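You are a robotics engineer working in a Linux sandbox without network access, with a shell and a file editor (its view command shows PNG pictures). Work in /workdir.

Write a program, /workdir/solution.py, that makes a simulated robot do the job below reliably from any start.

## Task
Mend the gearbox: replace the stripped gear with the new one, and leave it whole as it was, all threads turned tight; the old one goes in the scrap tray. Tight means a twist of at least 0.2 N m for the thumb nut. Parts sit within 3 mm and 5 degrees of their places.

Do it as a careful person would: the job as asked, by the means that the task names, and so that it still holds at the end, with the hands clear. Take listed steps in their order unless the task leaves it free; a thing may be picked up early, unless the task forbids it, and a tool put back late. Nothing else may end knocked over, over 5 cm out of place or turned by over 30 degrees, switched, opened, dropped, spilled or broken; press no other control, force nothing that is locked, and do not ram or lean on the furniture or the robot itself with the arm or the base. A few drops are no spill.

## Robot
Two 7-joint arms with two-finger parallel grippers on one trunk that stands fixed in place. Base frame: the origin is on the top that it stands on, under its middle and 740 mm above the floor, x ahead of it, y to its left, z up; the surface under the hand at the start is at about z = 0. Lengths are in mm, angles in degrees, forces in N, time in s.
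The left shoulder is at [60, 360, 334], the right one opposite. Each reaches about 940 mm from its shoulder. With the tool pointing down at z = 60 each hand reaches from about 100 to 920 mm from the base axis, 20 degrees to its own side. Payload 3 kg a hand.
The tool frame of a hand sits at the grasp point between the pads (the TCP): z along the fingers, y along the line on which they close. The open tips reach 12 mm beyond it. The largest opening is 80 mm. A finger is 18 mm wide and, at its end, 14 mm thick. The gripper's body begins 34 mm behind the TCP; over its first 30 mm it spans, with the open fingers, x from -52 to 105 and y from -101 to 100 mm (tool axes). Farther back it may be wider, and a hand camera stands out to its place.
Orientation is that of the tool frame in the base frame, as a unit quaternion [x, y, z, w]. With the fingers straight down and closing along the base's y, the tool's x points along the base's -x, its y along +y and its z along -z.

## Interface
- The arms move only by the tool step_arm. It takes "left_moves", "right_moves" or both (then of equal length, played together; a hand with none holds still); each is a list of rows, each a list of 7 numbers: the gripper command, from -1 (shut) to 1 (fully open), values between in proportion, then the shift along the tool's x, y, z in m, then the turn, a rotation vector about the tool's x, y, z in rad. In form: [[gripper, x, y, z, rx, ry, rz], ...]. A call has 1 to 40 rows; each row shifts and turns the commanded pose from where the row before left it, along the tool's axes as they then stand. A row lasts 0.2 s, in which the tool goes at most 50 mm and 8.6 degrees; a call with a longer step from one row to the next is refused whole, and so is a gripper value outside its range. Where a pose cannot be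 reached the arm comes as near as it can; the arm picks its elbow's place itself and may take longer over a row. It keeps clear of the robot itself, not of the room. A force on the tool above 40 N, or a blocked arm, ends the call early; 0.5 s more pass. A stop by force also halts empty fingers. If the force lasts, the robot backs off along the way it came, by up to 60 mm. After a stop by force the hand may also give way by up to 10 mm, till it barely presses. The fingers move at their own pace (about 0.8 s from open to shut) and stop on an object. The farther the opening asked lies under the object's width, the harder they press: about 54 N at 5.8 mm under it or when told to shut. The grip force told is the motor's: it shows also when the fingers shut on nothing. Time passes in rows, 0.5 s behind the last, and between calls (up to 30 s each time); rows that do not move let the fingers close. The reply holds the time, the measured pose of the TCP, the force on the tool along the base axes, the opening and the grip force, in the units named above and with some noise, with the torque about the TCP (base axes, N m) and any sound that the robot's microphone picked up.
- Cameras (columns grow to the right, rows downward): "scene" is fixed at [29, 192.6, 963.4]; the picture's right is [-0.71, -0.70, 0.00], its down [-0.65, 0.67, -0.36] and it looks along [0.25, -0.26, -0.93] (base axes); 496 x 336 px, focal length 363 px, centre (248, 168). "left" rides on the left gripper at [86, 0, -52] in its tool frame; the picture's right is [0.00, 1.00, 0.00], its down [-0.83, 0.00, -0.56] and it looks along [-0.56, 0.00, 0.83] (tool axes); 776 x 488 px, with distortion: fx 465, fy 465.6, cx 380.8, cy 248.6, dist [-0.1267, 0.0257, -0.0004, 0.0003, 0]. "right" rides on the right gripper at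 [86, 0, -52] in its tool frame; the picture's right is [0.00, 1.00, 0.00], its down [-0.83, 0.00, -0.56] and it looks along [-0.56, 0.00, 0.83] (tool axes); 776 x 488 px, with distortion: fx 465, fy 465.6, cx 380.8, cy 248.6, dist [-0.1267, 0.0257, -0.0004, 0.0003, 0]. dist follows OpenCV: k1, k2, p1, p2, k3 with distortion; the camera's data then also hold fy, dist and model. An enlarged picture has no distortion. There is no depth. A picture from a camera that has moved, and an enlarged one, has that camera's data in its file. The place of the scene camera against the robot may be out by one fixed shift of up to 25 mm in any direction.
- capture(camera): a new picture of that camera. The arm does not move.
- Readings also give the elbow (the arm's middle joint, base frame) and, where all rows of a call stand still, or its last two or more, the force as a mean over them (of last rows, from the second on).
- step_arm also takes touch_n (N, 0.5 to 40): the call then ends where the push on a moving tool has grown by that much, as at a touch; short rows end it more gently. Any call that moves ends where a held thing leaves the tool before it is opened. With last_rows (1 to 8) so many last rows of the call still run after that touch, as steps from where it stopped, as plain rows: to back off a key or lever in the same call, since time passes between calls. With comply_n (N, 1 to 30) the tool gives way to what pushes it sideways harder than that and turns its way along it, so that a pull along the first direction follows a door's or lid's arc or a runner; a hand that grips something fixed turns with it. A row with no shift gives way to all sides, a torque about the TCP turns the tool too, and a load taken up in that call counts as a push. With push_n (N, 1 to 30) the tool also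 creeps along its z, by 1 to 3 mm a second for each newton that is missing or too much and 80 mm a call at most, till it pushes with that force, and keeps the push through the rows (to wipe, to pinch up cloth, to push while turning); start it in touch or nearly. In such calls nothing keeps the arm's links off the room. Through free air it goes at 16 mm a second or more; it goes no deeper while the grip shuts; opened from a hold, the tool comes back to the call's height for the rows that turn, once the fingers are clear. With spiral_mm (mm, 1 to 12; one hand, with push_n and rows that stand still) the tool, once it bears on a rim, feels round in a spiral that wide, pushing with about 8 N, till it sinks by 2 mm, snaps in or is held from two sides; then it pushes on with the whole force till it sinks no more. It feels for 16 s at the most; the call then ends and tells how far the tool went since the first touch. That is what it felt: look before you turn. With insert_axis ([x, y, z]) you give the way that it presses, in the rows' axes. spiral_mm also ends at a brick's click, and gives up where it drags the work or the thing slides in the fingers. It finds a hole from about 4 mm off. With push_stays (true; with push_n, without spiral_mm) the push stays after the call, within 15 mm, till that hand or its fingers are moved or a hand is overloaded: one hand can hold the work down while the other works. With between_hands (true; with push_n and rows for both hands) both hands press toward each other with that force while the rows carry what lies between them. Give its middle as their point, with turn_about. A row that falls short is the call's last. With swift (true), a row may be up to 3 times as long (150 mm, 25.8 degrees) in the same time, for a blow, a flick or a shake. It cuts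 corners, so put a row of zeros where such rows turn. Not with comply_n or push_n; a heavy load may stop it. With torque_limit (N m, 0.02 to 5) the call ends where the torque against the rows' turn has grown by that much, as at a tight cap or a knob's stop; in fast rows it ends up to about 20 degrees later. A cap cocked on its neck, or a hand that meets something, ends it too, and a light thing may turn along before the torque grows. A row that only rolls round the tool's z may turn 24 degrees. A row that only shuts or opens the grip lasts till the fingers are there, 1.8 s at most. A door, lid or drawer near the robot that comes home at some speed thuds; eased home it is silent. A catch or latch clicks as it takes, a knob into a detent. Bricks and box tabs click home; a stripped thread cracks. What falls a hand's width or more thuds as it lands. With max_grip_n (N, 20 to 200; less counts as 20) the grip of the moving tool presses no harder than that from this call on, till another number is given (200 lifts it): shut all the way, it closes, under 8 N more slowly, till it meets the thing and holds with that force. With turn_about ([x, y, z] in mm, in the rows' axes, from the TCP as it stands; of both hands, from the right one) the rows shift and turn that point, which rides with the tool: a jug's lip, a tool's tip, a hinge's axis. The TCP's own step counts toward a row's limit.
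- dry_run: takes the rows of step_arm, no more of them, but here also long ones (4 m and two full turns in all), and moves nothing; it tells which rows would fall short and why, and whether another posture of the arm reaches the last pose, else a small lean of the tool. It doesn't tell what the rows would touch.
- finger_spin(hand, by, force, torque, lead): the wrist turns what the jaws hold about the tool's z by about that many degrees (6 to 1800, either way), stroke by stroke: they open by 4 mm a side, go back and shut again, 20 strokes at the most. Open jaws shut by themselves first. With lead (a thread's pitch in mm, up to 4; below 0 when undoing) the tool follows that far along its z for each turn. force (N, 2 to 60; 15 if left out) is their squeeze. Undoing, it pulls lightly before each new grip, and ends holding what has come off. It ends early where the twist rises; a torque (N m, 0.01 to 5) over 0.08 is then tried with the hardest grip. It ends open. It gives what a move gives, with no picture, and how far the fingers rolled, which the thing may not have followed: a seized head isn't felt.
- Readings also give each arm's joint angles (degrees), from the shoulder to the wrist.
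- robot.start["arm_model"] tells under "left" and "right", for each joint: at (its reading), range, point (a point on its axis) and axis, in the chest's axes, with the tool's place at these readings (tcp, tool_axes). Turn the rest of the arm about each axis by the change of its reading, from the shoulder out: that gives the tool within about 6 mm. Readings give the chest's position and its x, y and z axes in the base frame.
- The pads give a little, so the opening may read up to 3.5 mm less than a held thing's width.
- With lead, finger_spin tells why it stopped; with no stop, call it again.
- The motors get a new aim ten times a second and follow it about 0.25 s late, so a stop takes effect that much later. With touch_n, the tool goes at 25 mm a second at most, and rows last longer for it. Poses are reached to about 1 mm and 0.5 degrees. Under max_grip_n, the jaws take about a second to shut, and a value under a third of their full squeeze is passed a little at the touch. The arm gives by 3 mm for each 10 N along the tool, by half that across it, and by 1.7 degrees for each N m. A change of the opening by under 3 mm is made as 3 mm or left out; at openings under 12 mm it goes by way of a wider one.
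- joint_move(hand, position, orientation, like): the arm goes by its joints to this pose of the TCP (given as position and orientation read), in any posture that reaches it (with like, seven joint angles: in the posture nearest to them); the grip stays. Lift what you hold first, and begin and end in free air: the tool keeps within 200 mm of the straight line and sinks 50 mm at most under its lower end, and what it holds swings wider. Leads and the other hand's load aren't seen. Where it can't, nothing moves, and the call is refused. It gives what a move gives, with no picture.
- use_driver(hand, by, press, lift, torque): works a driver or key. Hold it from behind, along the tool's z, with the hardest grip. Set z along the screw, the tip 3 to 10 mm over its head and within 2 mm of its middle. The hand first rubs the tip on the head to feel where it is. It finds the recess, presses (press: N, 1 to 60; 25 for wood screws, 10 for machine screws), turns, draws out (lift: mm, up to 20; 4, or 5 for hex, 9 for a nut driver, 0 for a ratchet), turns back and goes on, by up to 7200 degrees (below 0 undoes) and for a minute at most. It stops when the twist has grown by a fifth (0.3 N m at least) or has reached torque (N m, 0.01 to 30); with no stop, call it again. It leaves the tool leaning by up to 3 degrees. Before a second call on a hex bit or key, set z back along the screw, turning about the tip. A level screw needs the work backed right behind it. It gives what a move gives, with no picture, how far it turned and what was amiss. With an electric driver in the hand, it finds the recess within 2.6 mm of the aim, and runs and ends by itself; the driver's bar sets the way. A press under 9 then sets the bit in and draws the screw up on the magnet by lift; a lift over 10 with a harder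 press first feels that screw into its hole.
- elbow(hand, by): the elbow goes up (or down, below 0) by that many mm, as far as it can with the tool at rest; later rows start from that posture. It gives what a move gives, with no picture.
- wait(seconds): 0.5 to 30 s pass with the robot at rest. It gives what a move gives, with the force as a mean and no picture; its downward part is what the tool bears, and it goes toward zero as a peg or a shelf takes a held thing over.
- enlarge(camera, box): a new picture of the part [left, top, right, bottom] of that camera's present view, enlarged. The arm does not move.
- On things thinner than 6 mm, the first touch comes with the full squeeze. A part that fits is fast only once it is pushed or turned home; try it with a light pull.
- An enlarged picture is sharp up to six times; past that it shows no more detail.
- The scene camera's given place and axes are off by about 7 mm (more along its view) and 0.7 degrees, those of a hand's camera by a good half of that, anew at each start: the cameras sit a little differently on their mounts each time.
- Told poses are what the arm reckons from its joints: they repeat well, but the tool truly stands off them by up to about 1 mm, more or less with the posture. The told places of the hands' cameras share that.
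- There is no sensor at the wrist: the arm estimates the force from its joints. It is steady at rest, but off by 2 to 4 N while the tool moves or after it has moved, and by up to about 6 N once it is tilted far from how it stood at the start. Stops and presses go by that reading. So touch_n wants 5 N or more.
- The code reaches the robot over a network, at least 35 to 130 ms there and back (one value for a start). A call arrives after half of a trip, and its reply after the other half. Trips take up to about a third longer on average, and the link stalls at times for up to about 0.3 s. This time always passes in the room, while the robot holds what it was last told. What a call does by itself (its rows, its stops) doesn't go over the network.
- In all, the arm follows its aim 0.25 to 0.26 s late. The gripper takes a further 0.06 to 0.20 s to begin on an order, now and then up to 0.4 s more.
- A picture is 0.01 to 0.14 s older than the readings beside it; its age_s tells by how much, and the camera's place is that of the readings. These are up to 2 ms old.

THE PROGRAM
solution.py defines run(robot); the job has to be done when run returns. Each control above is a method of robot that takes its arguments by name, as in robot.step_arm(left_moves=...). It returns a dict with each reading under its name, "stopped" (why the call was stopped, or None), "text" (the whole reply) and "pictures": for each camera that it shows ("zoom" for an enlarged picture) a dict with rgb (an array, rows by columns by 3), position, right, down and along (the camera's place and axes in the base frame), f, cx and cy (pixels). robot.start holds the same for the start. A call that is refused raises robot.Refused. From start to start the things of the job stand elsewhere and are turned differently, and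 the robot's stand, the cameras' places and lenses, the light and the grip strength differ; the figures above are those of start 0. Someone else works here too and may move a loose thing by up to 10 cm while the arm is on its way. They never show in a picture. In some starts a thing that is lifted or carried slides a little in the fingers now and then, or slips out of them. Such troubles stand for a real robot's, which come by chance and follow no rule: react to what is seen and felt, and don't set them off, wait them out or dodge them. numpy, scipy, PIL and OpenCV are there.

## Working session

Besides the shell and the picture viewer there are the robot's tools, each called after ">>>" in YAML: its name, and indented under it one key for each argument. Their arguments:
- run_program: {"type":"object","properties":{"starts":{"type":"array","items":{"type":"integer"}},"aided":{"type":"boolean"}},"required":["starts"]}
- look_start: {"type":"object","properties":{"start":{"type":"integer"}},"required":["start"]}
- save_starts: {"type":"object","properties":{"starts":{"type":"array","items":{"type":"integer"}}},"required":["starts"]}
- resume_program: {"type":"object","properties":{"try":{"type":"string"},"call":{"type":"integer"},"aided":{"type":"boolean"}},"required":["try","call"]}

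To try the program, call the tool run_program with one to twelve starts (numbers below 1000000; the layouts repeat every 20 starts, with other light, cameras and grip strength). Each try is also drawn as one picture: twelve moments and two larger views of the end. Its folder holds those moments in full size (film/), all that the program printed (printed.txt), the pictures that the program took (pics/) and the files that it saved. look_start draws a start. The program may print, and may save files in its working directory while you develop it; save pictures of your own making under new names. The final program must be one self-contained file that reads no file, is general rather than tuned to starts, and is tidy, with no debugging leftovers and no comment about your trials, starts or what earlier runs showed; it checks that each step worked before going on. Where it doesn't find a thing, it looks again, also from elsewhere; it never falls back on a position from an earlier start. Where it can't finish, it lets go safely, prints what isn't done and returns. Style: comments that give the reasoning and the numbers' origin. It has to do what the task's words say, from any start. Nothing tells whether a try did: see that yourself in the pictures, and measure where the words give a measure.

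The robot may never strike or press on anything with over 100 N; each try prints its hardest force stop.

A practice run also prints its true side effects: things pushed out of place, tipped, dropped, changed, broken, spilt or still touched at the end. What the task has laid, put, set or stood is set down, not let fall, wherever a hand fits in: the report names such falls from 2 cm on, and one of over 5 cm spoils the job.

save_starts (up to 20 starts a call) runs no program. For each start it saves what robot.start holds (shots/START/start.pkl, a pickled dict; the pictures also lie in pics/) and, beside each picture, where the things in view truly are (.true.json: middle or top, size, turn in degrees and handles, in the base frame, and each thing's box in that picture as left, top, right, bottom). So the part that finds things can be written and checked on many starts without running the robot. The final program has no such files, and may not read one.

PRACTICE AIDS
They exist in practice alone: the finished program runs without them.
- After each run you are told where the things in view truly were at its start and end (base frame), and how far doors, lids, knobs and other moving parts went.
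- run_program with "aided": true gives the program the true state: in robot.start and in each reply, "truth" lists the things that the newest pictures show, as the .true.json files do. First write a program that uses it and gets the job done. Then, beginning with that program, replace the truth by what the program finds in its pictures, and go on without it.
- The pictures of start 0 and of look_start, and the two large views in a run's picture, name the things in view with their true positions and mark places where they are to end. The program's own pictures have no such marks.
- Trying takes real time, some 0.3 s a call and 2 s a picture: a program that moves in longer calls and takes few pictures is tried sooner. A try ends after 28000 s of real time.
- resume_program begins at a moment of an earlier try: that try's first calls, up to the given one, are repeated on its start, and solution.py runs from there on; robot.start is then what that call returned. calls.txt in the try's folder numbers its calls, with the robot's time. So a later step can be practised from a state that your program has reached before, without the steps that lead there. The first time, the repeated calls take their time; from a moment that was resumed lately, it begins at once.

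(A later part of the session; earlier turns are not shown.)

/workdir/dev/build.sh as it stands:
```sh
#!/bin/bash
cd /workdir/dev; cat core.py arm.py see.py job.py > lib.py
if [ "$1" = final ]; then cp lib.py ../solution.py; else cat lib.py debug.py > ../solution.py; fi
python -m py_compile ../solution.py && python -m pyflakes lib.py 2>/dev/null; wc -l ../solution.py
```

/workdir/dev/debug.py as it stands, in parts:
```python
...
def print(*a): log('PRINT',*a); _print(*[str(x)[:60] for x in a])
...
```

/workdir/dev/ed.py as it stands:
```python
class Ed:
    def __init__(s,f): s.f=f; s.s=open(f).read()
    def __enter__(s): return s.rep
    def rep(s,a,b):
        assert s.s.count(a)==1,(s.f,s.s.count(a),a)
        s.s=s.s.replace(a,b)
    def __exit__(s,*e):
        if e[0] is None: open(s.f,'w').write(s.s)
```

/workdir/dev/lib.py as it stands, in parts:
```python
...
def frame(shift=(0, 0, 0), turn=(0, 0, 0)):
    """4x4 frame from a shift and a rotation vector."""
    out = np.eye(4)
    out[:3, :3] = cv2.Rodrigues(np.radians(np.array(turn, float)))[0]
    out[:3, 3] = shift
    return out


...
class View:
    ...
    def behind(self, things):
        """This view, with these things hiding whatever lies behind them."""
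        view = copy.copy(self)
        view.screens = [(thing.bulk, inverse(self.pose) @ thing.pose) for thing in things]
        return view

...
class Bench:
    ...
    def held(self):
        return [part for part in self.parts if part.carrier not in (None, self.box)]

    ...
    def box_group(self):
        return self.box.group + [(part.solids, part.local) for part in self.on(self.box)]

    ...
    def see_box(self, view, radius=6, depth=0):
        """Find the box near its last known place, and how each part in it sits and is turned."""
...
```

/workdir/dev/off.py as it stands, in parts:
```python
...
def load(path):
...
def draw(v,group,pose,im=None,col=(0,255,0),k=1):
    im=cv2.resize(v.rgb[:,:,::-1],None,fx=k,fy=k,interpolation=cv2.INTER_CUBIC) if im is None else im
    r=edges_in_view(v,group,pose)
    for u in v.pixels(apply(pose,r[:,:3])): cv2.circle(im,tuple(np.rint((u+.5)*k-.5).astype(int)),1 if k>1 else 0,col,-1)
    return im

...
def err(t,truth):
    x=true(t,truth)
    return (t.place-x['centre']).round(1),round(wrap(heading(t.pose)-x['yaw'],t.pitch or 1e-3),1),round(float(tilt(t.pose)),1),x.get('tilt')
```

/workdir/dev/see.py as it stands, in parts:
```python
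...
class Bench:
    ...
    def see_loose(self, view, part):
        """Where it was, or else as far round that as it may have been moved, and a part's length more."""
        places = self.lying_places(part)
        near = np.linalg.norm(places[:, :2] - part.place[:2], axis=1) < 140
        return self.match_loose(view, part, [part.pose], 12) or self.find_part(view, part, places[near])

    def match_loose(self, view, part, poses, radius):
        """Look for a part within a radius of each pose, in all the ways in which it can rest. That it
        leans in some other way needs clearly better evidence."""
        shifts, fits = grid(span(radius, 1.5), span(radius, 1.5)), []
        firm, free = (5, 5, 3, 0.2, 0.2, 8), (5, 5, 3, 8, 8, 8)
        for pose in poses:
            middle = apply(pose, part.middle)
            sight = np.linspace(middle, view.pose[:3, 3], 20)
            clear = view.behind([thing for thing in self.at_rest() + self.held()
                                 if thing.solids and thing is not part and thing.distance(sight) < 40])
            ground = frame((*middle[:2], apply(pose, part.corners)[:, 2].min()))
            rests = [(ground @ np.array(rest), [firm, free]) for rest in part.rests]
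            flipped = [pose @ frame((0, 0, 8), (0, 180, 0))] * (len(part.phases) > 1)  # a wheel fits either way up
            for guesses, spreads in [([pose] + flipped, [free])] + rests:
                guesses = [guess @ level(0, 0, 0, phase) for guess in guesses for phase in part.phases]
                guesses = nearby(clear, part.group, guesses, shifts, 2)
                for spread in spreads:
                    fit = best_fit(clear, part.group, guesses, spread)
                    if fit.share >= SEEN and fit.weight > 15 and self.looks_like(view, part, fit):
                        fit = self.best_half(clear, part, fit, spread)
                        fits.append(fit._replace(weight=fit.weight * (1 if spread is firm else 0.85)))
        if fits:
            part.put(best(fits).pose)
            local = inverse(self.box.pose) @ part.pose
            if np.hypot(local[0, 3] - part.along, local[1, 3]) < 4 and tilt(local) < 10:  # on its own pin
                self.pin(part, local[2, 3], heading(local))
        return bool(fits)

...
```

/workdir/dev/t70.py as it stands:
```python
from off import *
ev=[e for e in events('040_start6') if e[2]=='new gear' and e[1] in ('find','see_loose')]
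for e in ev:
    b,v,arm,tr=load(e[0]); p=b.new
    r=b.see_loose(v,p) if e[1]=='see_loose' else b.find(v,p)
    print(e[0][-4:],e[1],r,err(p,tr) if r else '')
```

>>> run_program:
  starts: [112,113,114,115,116,117,118,119,120,121,122,123]
  aided: true

```text
start 112: the program ran to its end; ended at 1056 s after 481 calls; force stops 0; side effects: none; picture: runs/041_start112/film.png
truly, at the start (base frame, mm): gearbox base middle [259.0, -2.0, 39.0], turned -168.0 degrees; red gear middle [320.0, 12.0, 44.0], turned -168.0 degrees; new gear middle [434.0, -240.0, 22.0], turned -8.0 degrees; blue gear middle [242.0, -5.0, 49.0], turned -168.0 degrees; green gear middle [198.0, -15.0, 49.0], turned -168.0 degrees; clear cover middle [259.0, -2.0, 70.0], turned -168.0 degrees; thumb nut middle [358.0, 20.0, 72.0], turned -168.0 degrees; thumb nut middle [159.0, -23.0, 72.0], turned -168.0 degrees; stripped gear middle [282.0, 0.0, 44.0], turned -168.0 degrees; scrap top [298.0, 244.0, 4.0], turned -152.0 degrees; gearbox leaflet middle [603.0, 71.0, 133.0], turned -95.0 degrees; gear board middle [394.0, -185.0, 12.0], turned -127.0 degrees; scrap tray middle [298.0, 244.0, 14.0], turned -152.0 degrees
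truly, at the end (base frame, mm): gearbox base middle [256.0, -1.0, 39.0], turned -169.0 degrees; red gear middle [318.0, 11.0, 44.0], turned -168.0 degrees; new gear middle [279.0, 3.0, 44.0], turned 11.0 degrees; blue gear middle [240.0, -4.0, 49.0], turned -169.0 degrees; green gear middle [196.0, -13.0, 49.0], turned -169.0 degrees; clear cover middle [257.0, -1.0, 69.0], turned -169.0 degrees; thumb nut middle [357.0, 19.0, 72.0], turned -136.0 degrees; thumb nut middle [156.0, -21.0, 72.0], turned -139.0 degrees; stripped gear middle [301.0, 244.0, 19.0], turned -151.0 degrees; scrap top [298.0, 244.0, 4.0], turned -152.0 degrees
The gearbox is mended, and the stripped gear lies in the scr

start 113: the program ran to its end; ended at 806 s after 364 calls; force stops 0; side effects: none; picture: runs/041_start113/film.png
truly, at the start (base frame, mm): gearbox base middle [410.0, 38.0, 39.0], turned -99.0 degrees; red gear middle [420.0, 101.0, 44.0], turned -99.0 degrees; new gear middle [306.0, -244.0, 24.0], turned 21.0 degrees; blue gear middle [407.0, 22.0, 49.0], turned -99.0 degrees; green gear middle [400.0, -23.0, 49.0], turned -99.0 degrees; clear cover middle [410.0, 38.0, 70.0], turned -99.0 degrees; thumb nut middle [426.0, 139.0, 72.0], turned -99.0 degrees; thumb nut middle [394.0, -62.0, 72.0], turned -99.0 degrees; stripped gear middle [416.0, 61.0, 44.0], turned -99.0 degrees; gearbox leaflet middle [610.0, -35.0, 133.0], turned -85.0 degrees; gear board middle [349.0, -222.0, 12.0], turned -109.0 degrees
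truly, at the end (base frame, mm): gearbox base middle [410.0, 37.0, 39.0], turned -99.0 degrees; red gear middle [420.0, 99.0, 44.0], turned -99.0 degrees; new gear middle [414.0, 60.0, 44.0], turned 117.0 degrees; blue gear middle [407.0, 21.0, 49.0], turned 162.0 degrees; green gear middle [400.0, -24.0, 49.0], turned -99.0 degrees; clear cover middle [410.0, 37.0, 69.0], turned -99.0 degrees; thumb nut middle [426.0, 138.0, 72.0], turned -141.0 degrees; thumb nut middle [393.0, -64.0, 72.0], turned -125.0 degrees; stripped gear middle [291.0, 281.0, 19.0], turned -150.0 degrees; scrap top [291.0, 283.0, 4.0], turned -114.0 degrees
The gearbox is mended, and the stripped gear lies in the scr

start 114: the program ran to its end; ended at 857 s after 378 calls; force stops 0; side effects: none; picture: runs/041_start114/film.png
truly, at the start (base frame, mm): gearbox base middle [275.0, -20.0, 39.0], turned -116.0 degrees; red gear middle [302.0, 37.0, 44.0], turned -116.0 degrees; new gear middle [347.0, -262.0, 24.0], turned 40.0 degrees; blue gear middle [267.0, -35.0, 49.0], turned -116.0 degrees; green gear middle [247.0, -75.0, 49.0], turned -116.0 degrees; clear cover middle [275.0, -20.0, 70.0], turned -116.0 degrees; thumb nut middle [320.0, 72.0, 72.0], turned -116.0 degrees; thumb nut middle [229.0, -111.0, 72.0], turned -116.0 degrees; stripped gear middle [287.0, 0.0, 44.0], turned -116.0 degrees; scrap top [349.0, 204.0, 4.0], turned 19.0 degrees; gearbox leaflet middle [601.0, -30.0, 133.0], turned -95.0 degrees; gear board middle [389.0, -259.0, 12.0], turned -83.0 degrees; scrap tray middle [349.0, 204.0, 14.0], turned 19.0 degrees
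truly, at the end (base frame, mm): gearbox base middle [272.0, -17.0, 39.0], turned -117.0 degrees; red gear middle [301.0, 39.0, 44.0], turned -117.0 degrees; new gear middle [283.0, 3.0, 44.0], turned 63.0 degrees; blue gear middle [265.0, -33.0, 49.0], turned -133.0 degrees; green gear middle [244.0, -73.0, 49.0], turned -117.0 degrees; clear cover middle [272.0, -18.0, 69.0], turned -117.0 degrees; thumb nut middle [319.0, 73.0, 72.0], turned 156.0 degrees; thumb nut middle [226.0, -108.0, 72.0], turned -131.0 degrees; stripped gear middle [352.0, 203.0, 19.0], turned -150.0 degrees; scrap top [349.0, 204.0, 4.0], turned 19.0 degrees
the fingers missed the thumb nut
the thumb nut has moved
The gearbox is mended, and the stripped gear lies in the scr

start 115: the program ran to its end; ended at 832 s after 345 calls; force stops 0; side effects: none; picture: runs/041_start115/film.png
truly, at the start (base frame, mm): gearbox base middle [284.0, -121.0, 39.0], turned -47.0 degrees; red gear middle [241.0, -75.0, 44.0], turned -47.0 degrees; new gear middle [359.0, -319.0, 24.0], turned 137.0 degrees; blue gear middle [296.0, -134.0, 49.0], turned -47.0 degrees; green gear middle [327.0, -167.0, 49.0], turned -47.0 degrees; clear cover middle [284.0, -121.0, 70.0], turned -47.0 degrees; thumb nut middle [215.0, -47.0, 72.0], turned -47.0 degrees; thumb nut middle [354.0, -196.0, 72.0], turned -47.0 degrees; stripped gear middle [271.0, -102.0, 44.0], turned -47.0 degrees; scrap top [369.0, 141.0, 4.0], turned 130.0 degrees; gearbox leaflet middle [609.0, -39.0, 133.0], turned -86.0 degrees; gear board middle [403.0, -337.0, 12.0], turned -114.0 degrees; scrap tray middle [369.0, 141.0, 14.0], turned 130.0 degrees
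truly, at the end (base frame, mm): gearbox base middle [284.0, -120.0, 39.0], turned -47.0 degrees; red gear middle [241.0, -74.0, 44.0], turned -47.0 degrees; new gear middle [268.0, -103.0, 44.0], turned 133.0 degrees; blue gear middle [295.0, -132.0, 49.0], turned -47.0 degrees; green gear middle [326.0, -165.0, 49.0], turned -47.0 degrees; clear cover middle [284.0, -120.0, 69.0], turned -47.0 degrees; thumb nut middle [214.0, -45.0, 72.0], turned 168.0 degrees; thumb nut middle [353.0, -194.0, 72.0], turned -146.0 degrees; stripped gear middle [366.0, 145.0, 19.0], turned 0.0 degrees; scrap top [369.0, 141.0, 4.0], turned 130.0 degrees
The gearbox is mended, and the stripped gear lies in the scr

start 116: the program ran to its end; ended at 1010 s after 485 calls; force stops 0; side effects: none; picture: runs/041_start116/film.png
truly, at the start (base frame, mm): gearbox base middle [227.0, 69.0, 39.0], turned -39.0 degrees; red gear middle [178.0, 108.0, 44.0], turned -39.0 degrees; new gear middle [328.0, -216.0, 22.0], turned 34.0 degrees; blue gear middle [240.0, 58.0, 49.0], turned -39.0 degrees; green gear middle [275.0, 30.0, 49.0], turned -39.0 degrees; clear cover middle [227.0, 69.0, 70.0], turned -39.0 degrees; thumb nut middle [147.0, 133.0, 72.0], turned -39.0 degrees; thumb nut middle [306.0, 5.0, 72.0], turned -39.0 degrees; stripped gear middle [211.0, 86.0, 44.0], turned -39.0 degrees; scrap top [322.0, 333.0, 4.0], turned -82.0 degrees; gearbox leaflet middle [537.0, 27.0, 133.0], turned -84.0 degrees; scrap tray middle [322.0, 333.0, 14.0], turned -82.0 degrees; gear board middle [259.0, -174.0, 12.0], turned -79.0 degrees
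truly, at the end (base frame, mm): gearbox base middle [227.0, 69.0, 39.0], turned -40.0 degrees; red gear middle [179.0, 110.0, 44.0], turned -39.0 degrees; new gear middle [209.0, 84.0, 44.0], turned 177.0 degrees; blue gear middle [240.0, 58.0, 49.0], turned -40.0 degrees; green gear middle [275.0, 30.0, 49.0], turned -40.0 degrees; clear cover middle [226.0, 69.0, 69.0], turned -40.0 degrees; thumb nut middle [149.0, 135.0, 72.0], turned -170.0 degrees; thumb nut middle [306.0, 4.0, 72.0], turned -68.0 degrees; stripped gear middle [320.0, 338.0, 19.0], turned 14.0 degrees; scrap top [322.0, 333.0, 4.0], turned -82.0 degrees
the thumb nut slipped out of the fingers
The gearbox is mended, and the stripped gear lies in the scr

start 117: the program ran to its end; ended at 881 s after 398 calls; force stops 0; side effects: none; picture: runs/041_start117/film.png
truly, at the start (base frame, mm): gearbox base middle [388.0, -54.0, 39.0], turned -89.0 degrees; red gear middle [387.0, 9.0, 44.0], turned -89.0 degrees; new gear middle [276.0, -301.0, 22.0], turned -124.0 degrees; blue gear middle [388.0, -71.0, 49.0], turned -89.0 degrees; green gear middle [389.0, -116.0, 49.0], turned -89.0 degrees; clear cover middle [388.0, -54.0, 70.0], turned -89.0 degrees; thumb nut middle [387.0, 48.0, 72.0], turned -89.0 degrees; thumb nut middle [389.0, -156.0, 72.0], turned -89.0 degrees; stripped gear middle [391.0, -31.0, 44.0], turned -89.0 degrees; scrap top [296.0, 242.0, 4.0], turned -80.0 degrees; gearbox leaflet middle [583.0, -43.0, 133.0], turned -88.0 degrees; gear board middle [324.0, -244.0, 12.0], turned -95.0 degrees; scrap tray middle [296.0, 242.0, 14.0], turned -80.0 degrees
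truly, at the end (base frame, mm): gearbox base middle [390.0, -54.0, 39.0], turned -89.0 degrees; red gear middle [389.0, 9.0, 44.0], turned -90.0 degrees; new gear middle [389.0, -31.0, 44.0], turned -52.0 degrees; blue gear middle [390.0, -71.0, 49.0], turned 123.0 degrees; green gear middle [391.0, -116.0, 49.0], turned -87.0 degrees; clear cover middle [391.0, -54.0, 69.0], turned -89.0 degrees; thumb nut middle [388.0, 48.0, 72.0], turned -103.0 degrees; thumb nut middle [392.0, -156.0, 72.0], turned 72.0 degrees; stripped gear middle [294.0, 246.0, 19.0], turned 14.0 degrees; scrap top [296.0, 242.0, 4.0], turned -80.0 degrees
the fingers missed the blue gear
the blue gear has moved
the gearbox was not in its place
the gearbox was not in its place
The gearbox is mended, and the stripped gear lies in the scr

start 118: the program ran to its end; ended at 890 s after 398 calls; force stops 0; side effects: none; picture: runs/041_start118/film.png
truly, at the start (base frame, mm): gearbox base middle [303.0, 18.0, 39.0], turned -122.0 degrees; red gear middle [337.0, 71.0, 44.0], turned -122.0 degrees; new gear middle [252.0, -213.0, 24.0], turned 24.0 degrees; blue gear middle [294.0, 4.0, 49.0], turned -122.0 degrees; green gear middle [270.0, -35.0, 49.0], turned -122.0 degrees; clear cover middle [303.0, 18.0, 70.0], turned -122.0 degrees; thumb nut middle [357.0, 104.0, 72.0], turned -122.0 degrees; thumb nut middle [249.0, -68.0, 72.0], turned -122.0 degrees; stripped gear middle [318.0, 36.0, 44.0], turned -122.0 degrees; scrap top [274.0, 298.0, 4.0], turned -160.0 degrees; gearbox leaflet middle [525.0, 70.0, 133.0], turned -90.0 degrees; scrap tray middle [274.0, 298.0, 14.0], turned -160.0 degrees; gear board middle [258.0, -178.0, 12.0], turned -85.0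 degrees
truly, at the end (base frame, mm): gearbox base middle [302.0, 20.0, 39.0], turned -122.0 degrees; red gear middle [336.0, 73.0, 44.0], turned -122.0 degrees; new gear middle [315.0, 39.0, 44.0], turned 57.0 degrees; blue gear middle [294.0, 6.0, 49.0], turned -72.0 degrees; green gear middle [270.0, -32.0, 49.0], turned -124.0 degrees; clear cover middle [302.0, 20.0, 69.0], turned -122.0 degrees; thumb nut middle [357.0, 106.0, 72.0], turned -144.0 degrees; thumb nut middle [248.0, -66.0, 72.0], turned -173.0 degrees; stripped gear middle [275.0, 295.0, 19.0], turned -150.0 degrees; scrap top [274.0, 298.0, 4.0], turned -160.0 degrees
The gearbox is mended, and the stripped gear lies in the scr

start 119: the program ran to its end; ended at 840 s after 365 calls; force stops 0; side effects: none; picture: runs/041_start119/film.png
truly, at the start (base frame, mm): gearbox base middle [332.0, -37.0, 39.0], turned -86.0 degrees; red gear middle [327.0, 26.0, 44.0], turned -86.0 degrees; new gear middle [295.0, -286.0, 24.0], turned 36.0 degrees; blue gear middle [333.0, -54.0, 49.0], turned -86.0 degrees; green gear middle [337.0, -99.0, 49.0], turned -86.0 degrees; clear cover middle [332.0, -37.0, 70.0], turned -86.0 degrees; thumb nut middle [324.0, 65.0, 72.0], turned -86.0 degrees; thumb nut middle [340.0, -139.0, 72.0], turned -86.0 degrees; stripped gear middle [333.0, -14.0, 44.0], turned -86.0 degrees; scrap top [242.0, 238.0, 4.0], turned -112.0 degrees; gearbox leaflet middle [534.0, -80.0, 133.0], turned -97.0 degrees; scrap tray middle [242.0, 238.0, 14.0], turned -112.0 degrees; gear board middle [240.0, -307.0, 12.0], turned -91.0 degrees
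truly, at the end (base frame, mm): gearbox base middle [333.0, -36.0, 39.0], turned -86.0 degrees; red gear middle [328.0, 26.0, 44.0], turned -85.0 degrees; new gear middle [331.0, -14.0, 44.0], turned -14.0 degrees; blue gear middle [334.0, -53.0, 49.0], turned -102.0 degrees; green gear middle [338.0, -98.0, 49.0], turned -86.0 degrees; clear cover middle [333.0, -36.0, 69.0], turned -86.0 degrees; thumb nut middle [325.0, 65.0, 72.0], turned -140.0 degrees; thumb nut middle [341.0, -138.0, 72.0], turned 122.0 degrees; stripped gear middle [247.0, 235.0, 19.0], turned -135.0 degrees; scrap top [242.0, 238.0, 4.0], turned -112.0 degrees
The gearbox is mended, and the stripped gear lies in the scr

start 120: the program ran to its end; ended at 844 s after 370 calls; force stops 0; side effects: none; picture: runs/041_start120/film.png
truly, at the start (base frame, mm): gearbox base middle [291.0, 16.0, 39.0], turned -97.0 degrees; red gear middle [298.0, 79.0, 44.0], turned -97.0 degrees; new gear middle [248.0, -216.0, 24.0], turned 51.0 degrees; blue gear middle [289.0, -1.0, 49.0], turned -97.0 degrees; green gear middle [284.0, -45.0, 49.0], turned -97.0 degrees; clear cover middle [291.0, 16.0, 70.0], turned -97.0 degrees; thumb nut middle [303.0, 118.0, 72.0], turned -97.0 degrees; thumb nut middle [279.0, -85.0, 72.0], turned -97.0 degrees; stripped gear middle [297.0, 39.0, 44.0], turned -97.0 degrees; scrap top [287.0, 300.0, 4.0], turned -101.0 degrees; gearbox leaflet middle [543.0, 17.0, 133.0], turned -89.0 degrees; gear board middle [285.0, -222.0, 12.0], turned -55.0 degrees; scrap tray middle [287.0, 300.0, 14.0], turned -101.0 degrees
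truly, at the end (base frame, mm): gearbox base middle [290.0, 17.0, 39.0], turned -97.0 degrees; red gear middle [297.0, 80.0, 44.0], turned -97.0 degrees; new gear middle [292.0, 40.0, 44.0], turned 155.0 degrees; blue gear middle [288.0, 0.0, 49.0], turned -31.0 degrees; green gear middle [283.0, -44.0, 49.0], turned -97.0 degrees; clear cover middle [290.0, 17.0, 69.0], turned -97.0 degrees; thumb nut middle [302.0, 119.0, 72.0], turned -128.0 degrees; thumb nut middle [278.0, -84.0, 72.0], turned 93.0 degrees; stripped gear middle [289.0, 295.0, 19.0], turned -150.0 degrees; scrap top [287.0, 300.0, 4.0], turned -101.0 degrees
The gearbox is mended, and the stripped gear lies in the scr

start 121: the program ran to its end; ended at 901 s after 377 calls; force stops 0; side effects: none; picture: runs/041_start121/film.png
truly, at the start (base frame, mm): gearbox base middle [285.0, 112.0, 39.0], turned -119.0 degrees; red gear middle [315.0, 167.0, 44.0], turned -119.0 degrees; new gear middle [301.0, -129.0, 24.0], turned 167.0 degrees; blue gear middle [276.0, 97.0, 49.0], turned -119.0 degrees; green gear middle [255.0, 57.0, 49.0], turned -119.0 degrees; clear cover middle [285.0, 112.0, 70.0], turned -119.0 degrees; thumb nut middle [334.0, 201.0, 72.0], turned -119.0 degrees; thumb nut middle [235.0, 22.0, 72.0], turned -119.0 degrees; stripped gear middle [298.0, 130.0, 44.0], turned -119.0 degrees; scrap top [284.0, 372.0, 4.0], turned -90.0 degrees; gearbox leaflet middle [544.0, 120.0, 133.0], turned -91.0 degrees; gear board middle [318.0, -80.0, 12.0], turned -90.0 degrees; scrap tray middle [284.0, 372.0, 14.0], turned -90.0 degrees
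truly, at the end (base frame, mm): gearbox base middle [284.0, 111.0, 39.0], turned -118.0 degrees; red gear middle [314.0, 166.0, 44.0], turned -119.0 degrees; new gear middle [295.0, 131.0, 44.0], turned 135.0 degrees; blue gear middle [276.0, 96.0, 49.0], turned -119.0 degrees; green gear middle [255.0, 56.0, 49.0], turned -117.0 degrees; clear cover middle [284.0, 111.0, 69.0], turned -119.0 degrees; thumb nut middle [333.0, 201.0, 72.0], turned -166.0 degrees; thumb nut middle [236.0, 21.0, 72.0], turned 162.0 degrees; stripped gear middle [284.0, 373.0, 19.0], turned -135.0 degrees; scrap top [284.0, 372.0, 4.0], turned -90.0 degrees
The gearbox is mended, and the stripped gear lies in the scr

start 122: the program ran to its end; ended at 895 s after 388 calls; force stops 0; side effects: none; picture: runs/041_start122/film.png
truly, at the start (base frame, mm): gearbox base middle [316.0, 56.0, 39.0], turned -116.0 degrees; red gear middle [344.0, 113.0, 44.0], turned -116.0 degrees; new gear middle [224.0, -170.0, 23.0], turned -14.0 degrees; blue gear middle [308.0, 41.0, 49.0], turned -116.0 degrees; green gear middle [288.0, 1.0, 49.0], turned -116.0 degrees; clear cover middle [316.0, 56.0, 70.0], turned -116.0 degrees; thumb nut middle [361.0, 148.0, 72.0], turned -116.0 degrees; thumb nut middle [271.0, -35.0, 72.0], turned -116.0 degrees; stripped gear middle [329.0, 76.0, 44.0], turned -116.0 degrees; scrap top [273.0, 289.0, 4.0], turned -62.0 degrees; gearbox leaflet middle [526.0, 41.0, 133.0], turned -88.0 degrees; scrap tray middle [273.0, 289.0, 14.0], turned -62.0 degrees
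truly, at the end (base frame, mm): gearbox base middle [317.0, 57.0, 39.0], turned -117.0 degrees; red gear middle [345.0, 113.0, 44.0], turned -117.0 degrees; new gear middle [327.0, 78.0, 44.0], turned -81.0 degrees; blue gear middle [309.0, 42.0, 49.0], turned -35.0 degrees; green gear middle [289.0, 2.0, 49.0], turned -117.0 degrees; clear cover middle [317.0, 57.0, 69.0], turned -117.0 degrees; thumb nut middle [363.0, 148.0, 72.0], turned 16.0 degrees; thumb nut middle [271.0, -34.0, 72.0], turned 160.0 degrees; stripped gear middle [274.0, 287.0, 19.0], turned -149.0 degrees; scrap top [273.0, 289.0, 4.0], turned -62.0 degrees
the new gear has moved
The gearbox is mended, and the stripped gear lies in the scr

start 123: the program ran to its end; ended at 840 s after 369 calls; force stops 0; side effects: none; picture: runs/041_start123/film.png
truly, at the start (base frame, mm): gearbox base middle [316.0, 32.0, 39.0], turned -75.0 degrees; red gear middle [300.0, 92.0, 44.0], turned -75.0 degrees; new gear middle [278.0, -172.0, 24.0], turned -58.0 degrees; blue gear middle [321.0, 15.0, 49.0], turned -75.0 degrees; green gear middle [332.0, -28.0, 49.0], turned -75.0 degrees; clear cover middle [316.0, 32.0, 70.0], turned -75.0 degrees; thumb nut middle [290.0, 130.0, 72.0], turned -75.0 degrees; thumb nut middle [343.0, -67.0, 72.0], turned -75.0 degrees; stripped gear middle [313.0, 55.0, 44.0], turned -75.0 degrees; scrap top [296.0, 280.0, 4.0], turned -69.0 degrees; gearbox leaflet middle [519.0, -39.0, 133.0], turned -89.0 degrees; gear board middle [226.0, -182.0, 12.0], turned -103.0 degrees; scrap tray middle [296.0, 280.0, 14.0], turned -69.0 degrees
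truly, at the end (base frame, mm): gearbox base middle [316.0, 32.0, 39.0], turned -74.0 degrees; red gear middle [299.0, 93.0, 44.0], turned -74.0 degrees; new gear middle [310.0, 55.0, 44.0], turned -146.0 degrees; blue gear middle [321.0, 16.0, 49.0], turned 171.0 degrees; green gear middle [333.0, -27.0, 49.0], turned -74.0 degrees; clear cover middle [316.0, 32.0, 69.0], turned -74.0 degrees; thumb nut middle [288.0, 131.0, 72.0], turned -82.0 degrees; thumb nut middle [343.0, -66.0, 72.0], turned 135.0 degrees; stripped gear middle [298.0, 282.0, 19.0], turned 15.0 degrees; scrap top [296.0, 280.0, 4.0], turned -69.0 degrees
The gearbox is mended, and the stripped gear lies in the scr
```

```bash
cd /workdir/dev; cat /tmp/t62.out | cut -c1-220; for s in 114 117; do echo == $s; grep -n "PRINT" ../runs/041_start$s/log.txt; done; for d in ../runs/041_*; do echo $d $(grep -E "\-> wring" $d/log.txt | awk '{print $NF}' | tr '\n' ' '); done
```

```text
170 149 11.382240233701818
036_start3/v034 see_loose stripped gear BAD [ 1.7 -3.1  1.3] -0.1 0.1 0 err [ 1.7 -3.1  1.3] yaw -0.1 tilt 0.1/0   2.0s [0
037_start7/v068 see_loose stripped gear BAD [-4.  -1.2  1.1] 0.1 0.0 0 err [-4.  -1.2  1.1] yaw 0.1 tilt 0.0/0   1.7s [0.
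036_start14/v062 see_loose stripped gear BAD [ 0.2 -4.2  0.7] 0.0 0.0 0 err [ 0.2 -4.2  0.7] yaw 0.0 tilt 0.0/0   1.8s [0.
034_start16/v030 see_loose stripped gear BAD [ 1.  -3.7  0.5] -0.1 0.1 0 err [ 1.  -3.7  0.5] yaw -0.1 tilt 0.3/0   2.1s [0
034_start7/v036 see_loose stripped gear BAD [-4.  -0.6  1.2] -0.3 0.1 0 err [-4.  -0.6  1.2] yaw -0.3 tilt 0.2/0   1.8s [0
036_start14/v035 see_loose stripped gear BAD [ 0.5 -3.5  0.2] 0.3 0.1 0 err [ 0.5 -3.5  0.2] yaw 0.3 tilt 0.1/0   1.6s [0.
037_start16/v062 see_loose stripped gear BAD [-0.7 -3.6  0.3] 0.1 0.0 0 err [-0.7 -3.6  0.3] yaw 0.1 tilt 0.0/0   1.5s [0.
037_start6/v042 see_loose stripped gear BAD [-0.6 -3.3  1.4] 0.1 0.1 0 err [-0.6 -3.3  1.4] yaw 0.1 tilt 0.1/0   1.9s [0.
037_start2/v029 find stripped gear BAD [ -0.8   7.  -24.9] -0.5 0.0 0 err [ -0.8   5.8 -19.9] yaw -0.2 tilt 1.5/0   7.0s
037_start7/v045 see_loose stripped gear BAD [-4.7 -1.6 -0.7] -7.3 40.4 40 err [-4.7 -1.6 -0.7] yaw -7.3 tilt 40.4/40   2.2s 
034_start16/v065 see_loose stripped gear BAD [ 1.3 -3.7  2.4] 0.0 0.0 0 err [ 1.3 -3.6  2. ] yaw 0.0 tilt 0.5/0   2.0s [0.
037_start4/v035 see_loose stripped gear BAD [ 0.6 -3.5  1.3] 0.0 0.1 0 err [ 0.6 -3.5  1.3] yaw 0.0 tilt 0.1/0   1.9s [0.
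034_start4/v054 see_loose stripped gear BAD [ 2.1 -5.2  0.2] -0.3 0.0 0 err [ 2.1 -5.3  0.3] yaw -0.3 tilt 0.2/0   1.9s [0
034_start17/v054 see_loose stripped gear BAD [ 4.1 -4.8  0.8] -0.7 0.0 0 err [ 4.1 -4.8  0.8] yaw -0.8 tilt 0.2/0   1.9s [0
036_start11/v038 see_loose stripped gear BAD [-1.4  3.1  0.7] -0.1 0.0 0 err [-1.4  3.1  0.7] yaw -0.1 tilt 0.0/0   2.2s [0
036_start3/v057 see_loose stripped gear BAD [-0.4 -3.3  0.6] 0.6 0.0 0 err [-0.4 -3.3  0.6] yaw 0.6 tilt 0.0/0   1.9s [0.
037_start2/v030 see_loose stripped gear BAD [ -2.3   1.  -22. ] 4.7 180.0 0 err [-2.3  1.  -0.1] yaw -0.2 tilt 0.2/0   2.0s [0
037_start7/v044 see_loose stripped gear BAD [-5.  -0.9 -0.6] -7.3 40.4 40 err [-5.  -0.9 -0.6] yaw -7.3 tilt 40.4/40   2.2s 
036_start12/v037 find new gear MISS
037_start2/v040 find blue gear BAD [ 1.2  0.1 -9.1] 7.6 0.4 0 err [ 1.2  0.1 -9.1] yaw 7.6 tilt 0.4/0   3.7s [0.
== 114
472:[294 682s] PRINT the fingers missed the thumb nut
484:[298 692s] PRINT the thumb nut has moved
602:[374 846s] PRINT The gearbox is mended, and the stripped gear lies in the scrap tray.
== 117
309:[189 467s] PRINT the fingers missed the blue gear
321:[193 473s] PRINT the blue gear has moved
406:[235 562s] PRINT the gearbox was not in its place
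417:[239 576s] PRINT the gearbox was not in its place
640:[394 873s] PRINT The gearbox is mended, and the stripped gear lies in the scrap tray.
../runs/041_start112 0.45 0.47 0.49 0.41
../runs/041_start113 0.39 0.48 0.34 0.34
../runs/041_start114 0.48 0.62 0.6 0.74
../runs/041_start115 0.43 0.39 0.55 0.55
../runs/041_start116 0.36 0.1 0.29 0.22 0.42 0.06 0.1 0.13 0.2 0.38 0.12 0.2 0.44
../runs/041_start117 0.15 0.48 0.58 0.45 0.44
../runs/041_start118 0.3 0.31 0.46 0.13 0.31 0.49
../runs/041_start119 0.32 0.39 0.4 0.38
../runs/041_start120 0.53 0.6 0.7 0.55
../runs/041_start121 0.46 0.39 0.04 0.38 0.53
../runs/041_start122 0.34 0.36 0.28 0.46 0.43
../runs/041_start123 0.39 0.52 0.38 0.4
```

```bash
cd /workdir/dev; cat > /tmp/e101.py <<'EOF'
from ed import Ed
with Ed('see.py') as rep:
    rep("""            rests = [(ground @ np.array(rest), [firm, free]) for rest in part.rests]
            flipped = [pose @ frame((0, 0, 8), (0, 180, 0))] * (len(part.phases) > 1)  # a wheel fits either way up
            for guesses, spreads in [([pose] + flipped, [free])] + rests:
""","""            ways = [([pose], [free])] + [(ground @ np.array(rest), [firm, free]) for rest in part.rests]
            if len(part.phases) > 1:  # a gear's big wheel also fits upside down
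                ways.append(([pose @ frame((0, 0, 8), (0, 180, 0))], [free]))
            for guesses, spreads in ways:
""")
EOF
PYTHONPATH=. python /tmp/e101.py; ./build.sh; python t70.py; cat > t71.py <<'EOF'
from off import *
b,v,arm,tr=load('/workdir/runs/037_start2/v030'); print(b.see_loose(v,b.old),err(b.old,tr))
EOF
python t71.py; sed -n 455,492p ../runs/041_start114/log.txt | cut -c1-230
```

```text
1720 ../solution.py
v010 find True (array([ 0.2, -5.1, -6.3]), np.float64(-0.2), 0.0, 0)
v038 see_loose True (array([0.5, 0.9, 0.5]), np.float64(0.1), 0.1, 0)
v039 find True (array([ -1.6,  -1.8, -27.3]), np.float64(2.2), 180.0, 0)
v040 see_loose True (array([0.2, 0.8, 0.5]), np.float64(-0.5), 0.1, 0)
v041 see_loose True (array([0.3, 1.1, 0.5]), np.float64(-0.5), 0.3, 0)
v054 see_loose True (array([-0.9,  0.9,  0.9]), np.float64(0.3), 0.0, 0)
True (array([-2.3,  1. , -0.1]), np.float64(-0.2), 0.2, 0)
[283 655s] STRAIGHTEN
[284 662s]    l n=22  [379.5   0.1 251.8] yaw 0.0 tilt 0.3 w 33.5 F [-0.6, -1.0, -0.7] T -0.3 j [  0  -8  48 137   7  48  43] ely 299 
[285 663s]    l JM [379.5  -0.1 250.2] yaw 0.0 tilt 0.3 w 33.5 F [0.4, -0.8, -0.4] T -0.11 j [ 33  -5  16 137   2  48  47] ely 314 
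[285 663s] RETIRE
[286 665s]    l JM [369.6 345.2 369.8] yaw 0.0 tilt 0.4 w 33.5 F [-0.7, -0.7, -1.4] T -0.3 j [  3 -46   0 153   0  72   3] ely 369 
[287 667s]    l n=7  [301.7 344.5 620.7] yaw 0.0 tilt 0.2 w 33.5 F [-1.2, -0.1, -0.6] T -0.29 j [  3 -47   0 115   0 112   3] ely 368 
[288 669s]    r n=7  [ 368.2 -345.7  369.2] yaw 0.0 tilt 0.3 w 26.7 F [-1.9, 0.3, -2.2] T 0.2 j [  2 -46   0 154   0  73   2] ely -367 
[289 671s]    r JM [379.5   0.3 250.2] yaw 0.0 tilt 0.1 w 26.7 F [-1.4, 0.8, -0.1] T 0.06 j [ 34  -5  14 137   2  48  47] ely -314 
[289 671s]     grasp r 26 [223. 182.  15.] yaw 120 tilt 0 askew 0 w 24 body 20.0 tips 2.9
[290 676s]    r n=20  [223.5 182.   74.8] yaw 120.1 tilt 0.2 w 32.5 F [-2.0, 1.0, 0.1] T 0.13 j [ 46  30  25 122 -24  32 -30] ely -173 
[291 676s] LOOK 47
[291 676s]   see_loose thumb nut True at [223. 182.   7.] err [ 1.5  0.3 -0.2] yaw -0.0 tilt 0.1/0   0.4s [0.81,0.77,0.81,0.52,0.49,0.35,0.43,0.46,0.48]
[291 676s]     grasp r 25 [223. 182.  15.] yaw 100 tilt 0 askew 0 w 24 body 22.0 tips 2.8
[292 679s]    r n=6 {'touch_n': 12} [223.1 182.3  45. ] yaw 99.8 tilt 0.2 w 32.5 F [-1.3, 0.9, -0.6] T 0.14 j [ 52  34  19 122 -23  28 -11] ely -153 
[293 681s]    r n=8 {'touch_n': 8} [223.4 182.1  14.7] yaw 100.0 tilt 0.2 w 32.5 F [-1.4, 1.0, 0.1] T 0.08 j [ 54  38  17 120 -25  26  -9] ely -139 
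[293 681s] PICK_UP thumb nut
[294 682s]    r n=1 {'max_grip_n': 40} [223.4 182.   14.5] yaw 100.0 tilt 0.2 w 0.0 F [-1.4, 0.9, 0.1] T 0.1 j [ 54  38  17 120 -25  26  -9] ely -139 
[294 682s] PRINT the fingers missed the thumb nut
[294 682s] BACK_OFF
[295 684s]    r n=1  [223.4 182.   14.5] yaw 100.0 tilt 0.2 w 27.0 F [-1.3, 1.0, 0.1] T 0.08 j [ 54  38  17 120 -25  26  -9] ely -139 
[296 687s]    r n=15  [223.6 182.1 140.5] yaw 99.9 tilt 0.3 w 27.0 F [-2.3, 0.2, -0.9] T -0.06 j [ 47  21  26 124 -15  38 -16] ely -201 
[296 687s] SCREW_ON thumb nut
[296 687s]     grasp l 2 [223. 182.  15.] yaw -120 tilt 0 askew 0 w 24 body 21.0 tips 2.8
[296 687s]     grasp r 27 [223. 182.  15.] yaw -170 tilt 0 askew 0 w 24 body 20.0 tips 2.8
[296 687s]     grasp r 27 [223. 182.  15.] yaw -170 tilt 0 askew 0 w 24 body 20.0 tips 2.8
[297 692s]    r n=16  [223.7 182.   73.5] yaw -169.9 tilt 0.3 w 32.9 F [-1.8, 0.5, 0.4] T 0.11 j [ 36  35  36 121 -36  35 -92] ely -184 
[298 692s] LOOK 48
[298 692s]   see_loose thumb nut True at [231. 248.   7.] err [ 1.6 -0.1 -0.4] yaw -0.0 tilt 0.1/0   0.9s [0.07,0.04,0.07,0.13,0.19,0.06,0.06,0.07,0.07,0.51,0.8,0.81,0.45,0.5,0.42,0.43,0.51,0.51,0.11,0.12,0.14,0.12,0.12,0.33,0.35,
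[298 692s]     grasp r 26 [231. 248.  15.] yaw -160 tilt 0 askew 0 w 24 body 21.0 tips 2.5
[298 692s] PRINT the thumb nut has moved
[298 692s] BACK_OFF
[299 696s]    r n=9  [223.3 181.8 140.6] yaw -169.9 tilt 0.5 w 32.9 F [-1.4, 1.2, 0.2] T 0.0 j [ 30  27  44 123 -28  41 -98] ely -214 
[299 696s] SCREW_ON thumb nut
[299 696s]     grasp l -10 [231. 248.  15.] yaw 170 tilt 0 askew 0 w 24 body 20.0 tips 2.5
[299 696s]     grasp r 28 [231. 248.  15.] yaw 120 tilt 0 askew 0 w 24 body 18.0 tips 2.5
[299 696s]     grasp r 28 [231. 248.  15.] yaw 120 tilt 0 askew 0 w 24 body 18.0 tips 2.5
[300 700s]    r n=13  [230.7 248.3  74.5] yaw 120.2 tilt 0.1 w 32.9 F [-0.9, -0.7, -0.6] T 0.04 j [ 51  39  24 108 -24  39 -30] ely -139 
[301 700s] LOOK 49
```

```bash
cd /workdir/dev; sed -n 295,322p ../runs/041_start117/log.txt | cut -c1-200; echo ...; sed -n 385,432p ../runs/041_start117/log.txt | cut -c1-250
```

```text
[184 454s]   see_box gearbox True at [388. -54.  38.] err [ 0.  -0.1 -0.5] yaw -0.6 tilt 0.4/0   0.4s [0.77,red0.8,new0.66,gre0.83]
[184 454s]   see_fitted new gear True at [388. -32.  44.] err [-0.1 -0.6 -0.2] yaw -0.2 tilt 0.4/0 h 0.0  0.0s [0.66]
[184 454s] REFIT blue gear
[184 454s]     grasp l 26 [167. -85.  23.] yaw -115 tilt 0 askew 0 w 18 body 21.0 tips 3.0
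[184 454s]     grasp r 14 [168. -82.  26.] yaw 75 tilt 18 askew 18 w 18 body 21.0 tips 3.1
[184 454s]     grasp l 26 [167. -85.  23.] yaw -115 tilt 0 askew 0 w 18 body 21.0 tips 3.0
[185 459s]    l n=13  [167.9 -85.1  83.4] yaw -114.7 tilt 0.1 w 26.5 F [1.1, -2.4, 0.4] T -0.19 j [ 40  17  32 144 -24  23 -21] ely 223 
[186 459s] LOOK 36
[186 459s]   see_loose blue gear True at [168. -85.  10.] err [-0.5  0.3 -0.1] yaw -7.9 tilt 0.0/0   2.2s [0.84,0.88,0.87,0.3,0.88,0.26,0.27,0.24,0.26,0.18,0.18,0.16,0.22,0.18,0.22,0.86,0.88]
[186 459s]     grasp l 26 [168. -85.  23.] yaw -115 tilt 0 askew 0 w 18 body 21.0 tips 3.0
[187 463s]    l n=7 {'touch_n': 12} [167.  -85.2  52.8] yaw -115.3 tilt 0.2 w 26.5 F [-0.4, -1.1, 1.2] T 0.04 j [ 44  22  27 143 -30  20 -17] ely 201 
[188 465s]    l n=8 {'touch_n': 8} [167.5 -84.2  23.3] yaw -115.2 tilt 0.3 w 26.5 F [1.2, -2.2, 1.5] T -0.08 j [ 49  27  21 141 -36  16 -12] ely 180 
[188 465s] PICK_UP blue gear
[189 467s]    l n=1 {'max_grip_n': 40} [167.6 -84.2  23.3] yaw -115.2 tilt 0.4 w 0.0 F [1.2, -2.1, 1.4] T -0.09 j [ 50  27  21 141 -36  16 -12] ely 180 
[189 467s] PRINT the fingers missed the blue gear
[189 467s] BACK_OFF
[190 468s]    l n=1  [167.6 -84.2  23.2] yaw -115.2 tilt 0.3 w 27.0 F [1.3, -2.3, 1.6] T -0.09 j [ 50  27  21 141 -36  16 -12] ely 180 
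[191 471s]    l n=14  [166.9 -83.6 139.9] yaw -115.2 tilt 0.3 w 27.0 F [1.6, -1.6, -0.9] T -0.24 j [ 34   7  41 146  -8  30 -33] ely 260 
[191 471s] REFIT blue gear
[191 471s]     grasp l 29 [168. -85.  23.] yaw -115 tilt 0 askew 0 w 18 body 21.0 tips 3.0
[191 471s]     grasp r 13 [169. -84.  23.] yaw -145 tilt 12 askew 12 w 18 body 20.0 tips 1.1
[191 471s]     grasp l 29 [168. -85.  23.] yaw -115 tilt 0 askew 0 w 18 body 21.0 tips 3.0
[192 473s]    l n=5  [167.4 -84.8  82.7] yaw -115.2 tilt 0.3 w 27.0 F [1.2, -1.5, 0.6] T -0.14 j [ 40  17  32 144 -25  23 -20] ely 223 
[193 473s] LOOK 37
[193 473s]   see_loose blue gear True at [129. -26.  10.] err [-0.1  0.1  0.2] yaw -7.8 tilt 0.0/0   7.7s [0.05,0.05,0.05,0.04,0.04,0.04,0.05,0.02,0.02,0.04,0.05,0.08,0.08,0.08,0.06,0.05,0.05,0.87,0.8
[193 473s]     grasp l 27 [129. -26.  23.] yaw 175 tilt 0 askew 0 w 18 body 24.0 tips 3.0
[193 473s] PRINT the blue gear has moved
[193 473s] BACK_OFF
...
[224 544s]    l n=11  [ 224.6 -153.7   76.1] yaw -120.2 tilt 0.3 w 34.1 F [0.8, -1.7, -0.3] T -0.2 j [ 43  27  27 128 -25  29 -31] ely 188 
[225 544s] LOOK 44
[225 544s]   see_loose thumb nut True at [ 224. -154.    8.] err [-0.3  0.3  0.7] yaw -0.0 tilt 0.0/0   0.4s [0.84,0.86,0.84,0.65,0.65,0.4,0.41,0.53,0.53]
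[225 544s]     grasp l 26 [ 224. -154.   16.] yaw -120 tilt 0 askew 0 w 24 body 21.0 tips 3.7
[226 546s]    l n=7 {'touch_n': 12} [ 224.  -153.5   46.2] yaw -119.9 tilt 0.1 w 34.1 F [2.5, -0.9, 0.5] T -0.22 j [ 46  32  24 127 -28  27 -28] ely 172 
[227 549s]    l n=8 {'touch_n': 8} [ 224.2 -153.    15.7] yaw -119.8 tilt 0.2 w 34.1 F [2.0, -1.3, 0.9] T -0.08 j [ 48  36  21 125 -31  24 -26] ely 156 
[227 549s] PICK_UP thumb nut
[228 550s]    l n=1 {'max_grip_n': 40} [ 224.2 -152.9   15.6] yaw -119.8 tilt 0.2 w 23.9 F [1.7, -1.4, 0.9] T -0.08 j [ 48  36  21 125 -31  24 -26] ely 156 
[229 552s]    l n=6 {'touch_n': 10} [ 224.1 -153.    35.4] yaw -119.8 tilt 0.2 w 23.9 F [0.8, -1.3, -1.5] T -0.1 j [ 47  33  23 126 -29  26 -27] ely 167 
[229 552s] SLIDE_ON thumb nut
[230 555s]    l n=12  [ 390.4 -156.1  105.2] yaw -169.6 tilt 1.1 w 23.9 F [1.0, 0.2, -1.1] T -0.09 j [ 23  36  36 112 -29  42 -94] ely 223 
[231 555s] LOOK 45
[231 555s]   see_box gearbox True at [388. -54.  40.] err [-0.1  0.3  1.1] yaw -0.3 tilt 2.3/0   0.5s [0.48,red0.0,new0.59,blu0.43,gre0.47,cov0.53]
[231 555s]   see_held thumb nut True at [ 389. -156.   97.] err [-1.1 -0.4  0.1] yaw -0.0 tilt 1.0/1  [  1.3   0.  -15.1   0.1  -0.  120. ] 0.0s [0.85]
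[232 556s]    l n=1  [ 393.6 -154.7  105.9] yaw -169.1 tilt 2.5 w 23.9 F [1.0, -0.7, -1.8] T -0.09 j [ 22  37  37 111 -28  43 -95] ely 225 
[233 556s] LOOK 46
[233 556s]   see_box gearbox False at [388. -54.  40.] err [-0.1  0.3  1.1] yaw -0.3 tilt 2.3/0   0.5s [0.48,red0.0,new0.52,blu0.43,gre0.46,cov0.53]
[233 556s] SEARCH gearbox
[234 562s]    l n=26  [349.7  -2.1 410.9] yaw -0.1 tilt 30.0 w 23.9 F [0.6, -0.3, -1.1] T -0.27 j [ 11  -4  30 110  21  97  39] ely 310 
[235 562s] LOOK 47
[235 562s]   find gearbox True at [388. -55.  39.] err [ 0.2 -0.9  0.3] yaw -0.6 tilt 0.7/0   1.6s [0.6]
[235 562s] PRINT the gearbox was not in its place
[235 562s] BACK_OFF
[235 562s] SCREW_ON thumb nut
[235 562s] SLIDE_ON thumb nut
[236 570s]    l n=25  [ 391.5 -155.9  105.7] yaw -159.3 tilt 0.5 w 23.9 F [1.9, -1.1, 0.0] T -0.15 j [ 24  35  34 112 -29  41 -84] ely 220 
[237 570s] LOOK 48
[237 570s]   see_box gearbox False at [388. -55.  39.] err [ 0.2 -0.9  0.3] yaw -0.6 tilt 0.7/0   0.4s [0.49,red0.0,new0.53,blu0.43,gre0.45,cov0.56]
[237 570s] SEARCH gearbox
[238 576s]    l n=25  [351.7   1.7 409. ] yaw -0.6 tilt 30.3 w 23.9 F [2.8, -0.6, -2.9] T -0.25 j [ 12  -4  29 110  21  97  38] ely 311 
[239 576s] LOOK 49
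[239 576s]   find gearbox True at [388. -54.  39.] err [-0.2  0.   0.2] yaw -0.6 tilt 0.7/0   1.5s [0.58]
[239 576s] PRINT the gearbox was not in its place
[239 576s] BACK_OFF
[239 576s] SCREW_ON thumb nut
[239 576s] SLIDE_ON thumb nut
[240 584s]    l n=32  [ 391.3 -157.5  105.8] yaw 150.6 tilt 0.5 w 23.9 F [0.3, -0.5, -0.4] T -0.2 j [  22   37   37  112  -32   42 -132] ely 224 
[241 584s] LOOK 50
[241 584s]   see_box gearbox True at [389. -55.  40.] err [ 1.2 -1.2  1.2] yaw -0.3 tilt 0.7/0   0.5s [0.51,red0.68,new0.67,blu0.53,gre0.37,cov0.55]
[241 584s]   see_held thumb nut True at [ 390. -157.   98.] err [-1.2  0.2 -0.4] yaw -0.0 tilt 0.5/1  [  1.6   0.  -15.2   0.2   0.  120. ] 0.1s [0.86]
[242 587s]    l n=3  [ 392.7 -156.8   97.3] yaw 150.7 tilt 0.5 w 23.9 F [1.6, -1.9, 1.3] T -0.18 j [  22   38   36  111  -32   42 -132] ely 222 
[243 587s]    l n=1  [ 393.1 -158.2   96.5] yaw 150.7 tilt 1.2 w 23.9 F [1.6, -0.7, 0.5] T -0.2 j [  22   38   37  111  -32   42 -132] ely 222 
[244 589s]    l n=6 {'touch_n': 6} [ 392.3 -157.9   92.3] yaw 150.6 tilt 1.2 w 23.9 F [0.1, -0.8, 3.4] T -0.08 j [  22   38   37  111  -32   42 -132] ely 221 STOP stopped in row 4 (left hand): the force on the tool changed by as much as was asked; th
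[245 590s]    l n=4 {'touch_n': 9} [ 392.6 -158.2   92.1] yaw 150.7 tilt 0.9 w 23.9 F [1.1, -0.6, 2.5] T -0.06 j [  22   39   36  110  -32   42 -132] ely 220 STOP stopped in row 4 (left hand): the force on the tool changed by as much as was asked; th
[245 590s]   -> feel_down 3.63
[246 595s]    l n=2 {'push_n': 6, 'spiral_mm': 3, 'insert_axis': [0.014472069706134917, -0.007922607454617151, 0.9998638864813253]} [ 389.9 -156.2   86.2] yaw 151.0 tilt 0.6 w 23.9 F [3.2, -2.2, 4.2] T -0.13 j [  23   39   36  111  -33   41 -131] ely
[246 595s]   -> slide_on -2.27
[247 596s]    l n=1  [ 389.9 -156.1   86.2] yaw 151.0 tilt 0.6 w 33.8 F [3.1, -1.7, 3.9] T -0.12 j [  23   39   36  111  -33   41 -131] ely 219 
```

```bash
cd /workdir/dev; cat > t72.py <<'EOF'
from off import *
ims=[]
for n in (45,50):
    b,v,arm,tr=load(f'/workdir/runs/041_start117/v{n:03}')
    ims.append(v.rgb[:,:,::-1].copy())
    b.see_box(v)
    ims.append(draw(v.behind(b.held()),b.box_group(),b.box.pose))
cv2.imwrite('v.png',np.vstack([np.hstack(ims[:2]),np.hstack(ims[2:])]))
EOF
python t72.py; for d in ../runs/041_*; do echo $d $(grep -E "\]   see_box" $d/log.txt | sed -E 's/.*\[([0-9.]+)[],].*/\1/' | sort -n | head -6 | tr '\n' ' ') tilts $(grep -E "\]   see_box gearbox True" $d/log.txt | sed -E 's/.*tilt ([0-9.]+)\/.*/\1/' | tail -n +9| sort -rn | head -4 | tr '\n' ' '); done
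```

```text
../runs/041_start112 0.56 0.59 0.59 0.61 0.64 0.65 tilts 0.8 0.8 0.7 0.7
../runs/041_start113 0.59 0.62 0.62 0.63 0.64 0.65 tilts 0.5 0.4 0.4 0.4
../runs/041_start114 0.59 0.63 0.67 0.67 0.67 0.67 tilts 0.6 0.5 0.5 0.5
../runs/041_start115 0.58 0.63 0.65 0.66 0.67 0.67 tilts 0.4 0.4 0.3 0.3
../runs/041_start116 0.58 0.61 0.63 0.64 0.66 0.67 tilts 0.6 0.6 0.5 0.5
../runs/041_start117 0.48 0.48 0.49 0.51 0.54 0.56 tilts 2.3 1.2 1.1 0.8
../runs/041_start118 0.56 0.57 0.62 0.63 0.64 0.65 tilts 0.6 0.6 0.6 0.5
../runs/041_start119 0.56 0.6 0.6 0.61 0.63 0.64 tilts 0.7 0.6 0.6 0.5
../runs/041_start120 0.57 0.64 0.67 0.68 0.68 0.7 tilts 0.5 0.5 0.4 0.4
../runs/041_start121 0.63 0.64 0.66 0.66 0.69 0.69 tilts 0.6 0.5 0.5 0.5
../runs/041_start122 0.63 0.63 0.65 0.66 0.67 0.68 tilts 0.5 0.4 0.4 0.4
../runs/041_start123 0.63 0.65 0.65 0.66 0.67 0.67 tilts 0.5 0.4 0.4 0.4
```

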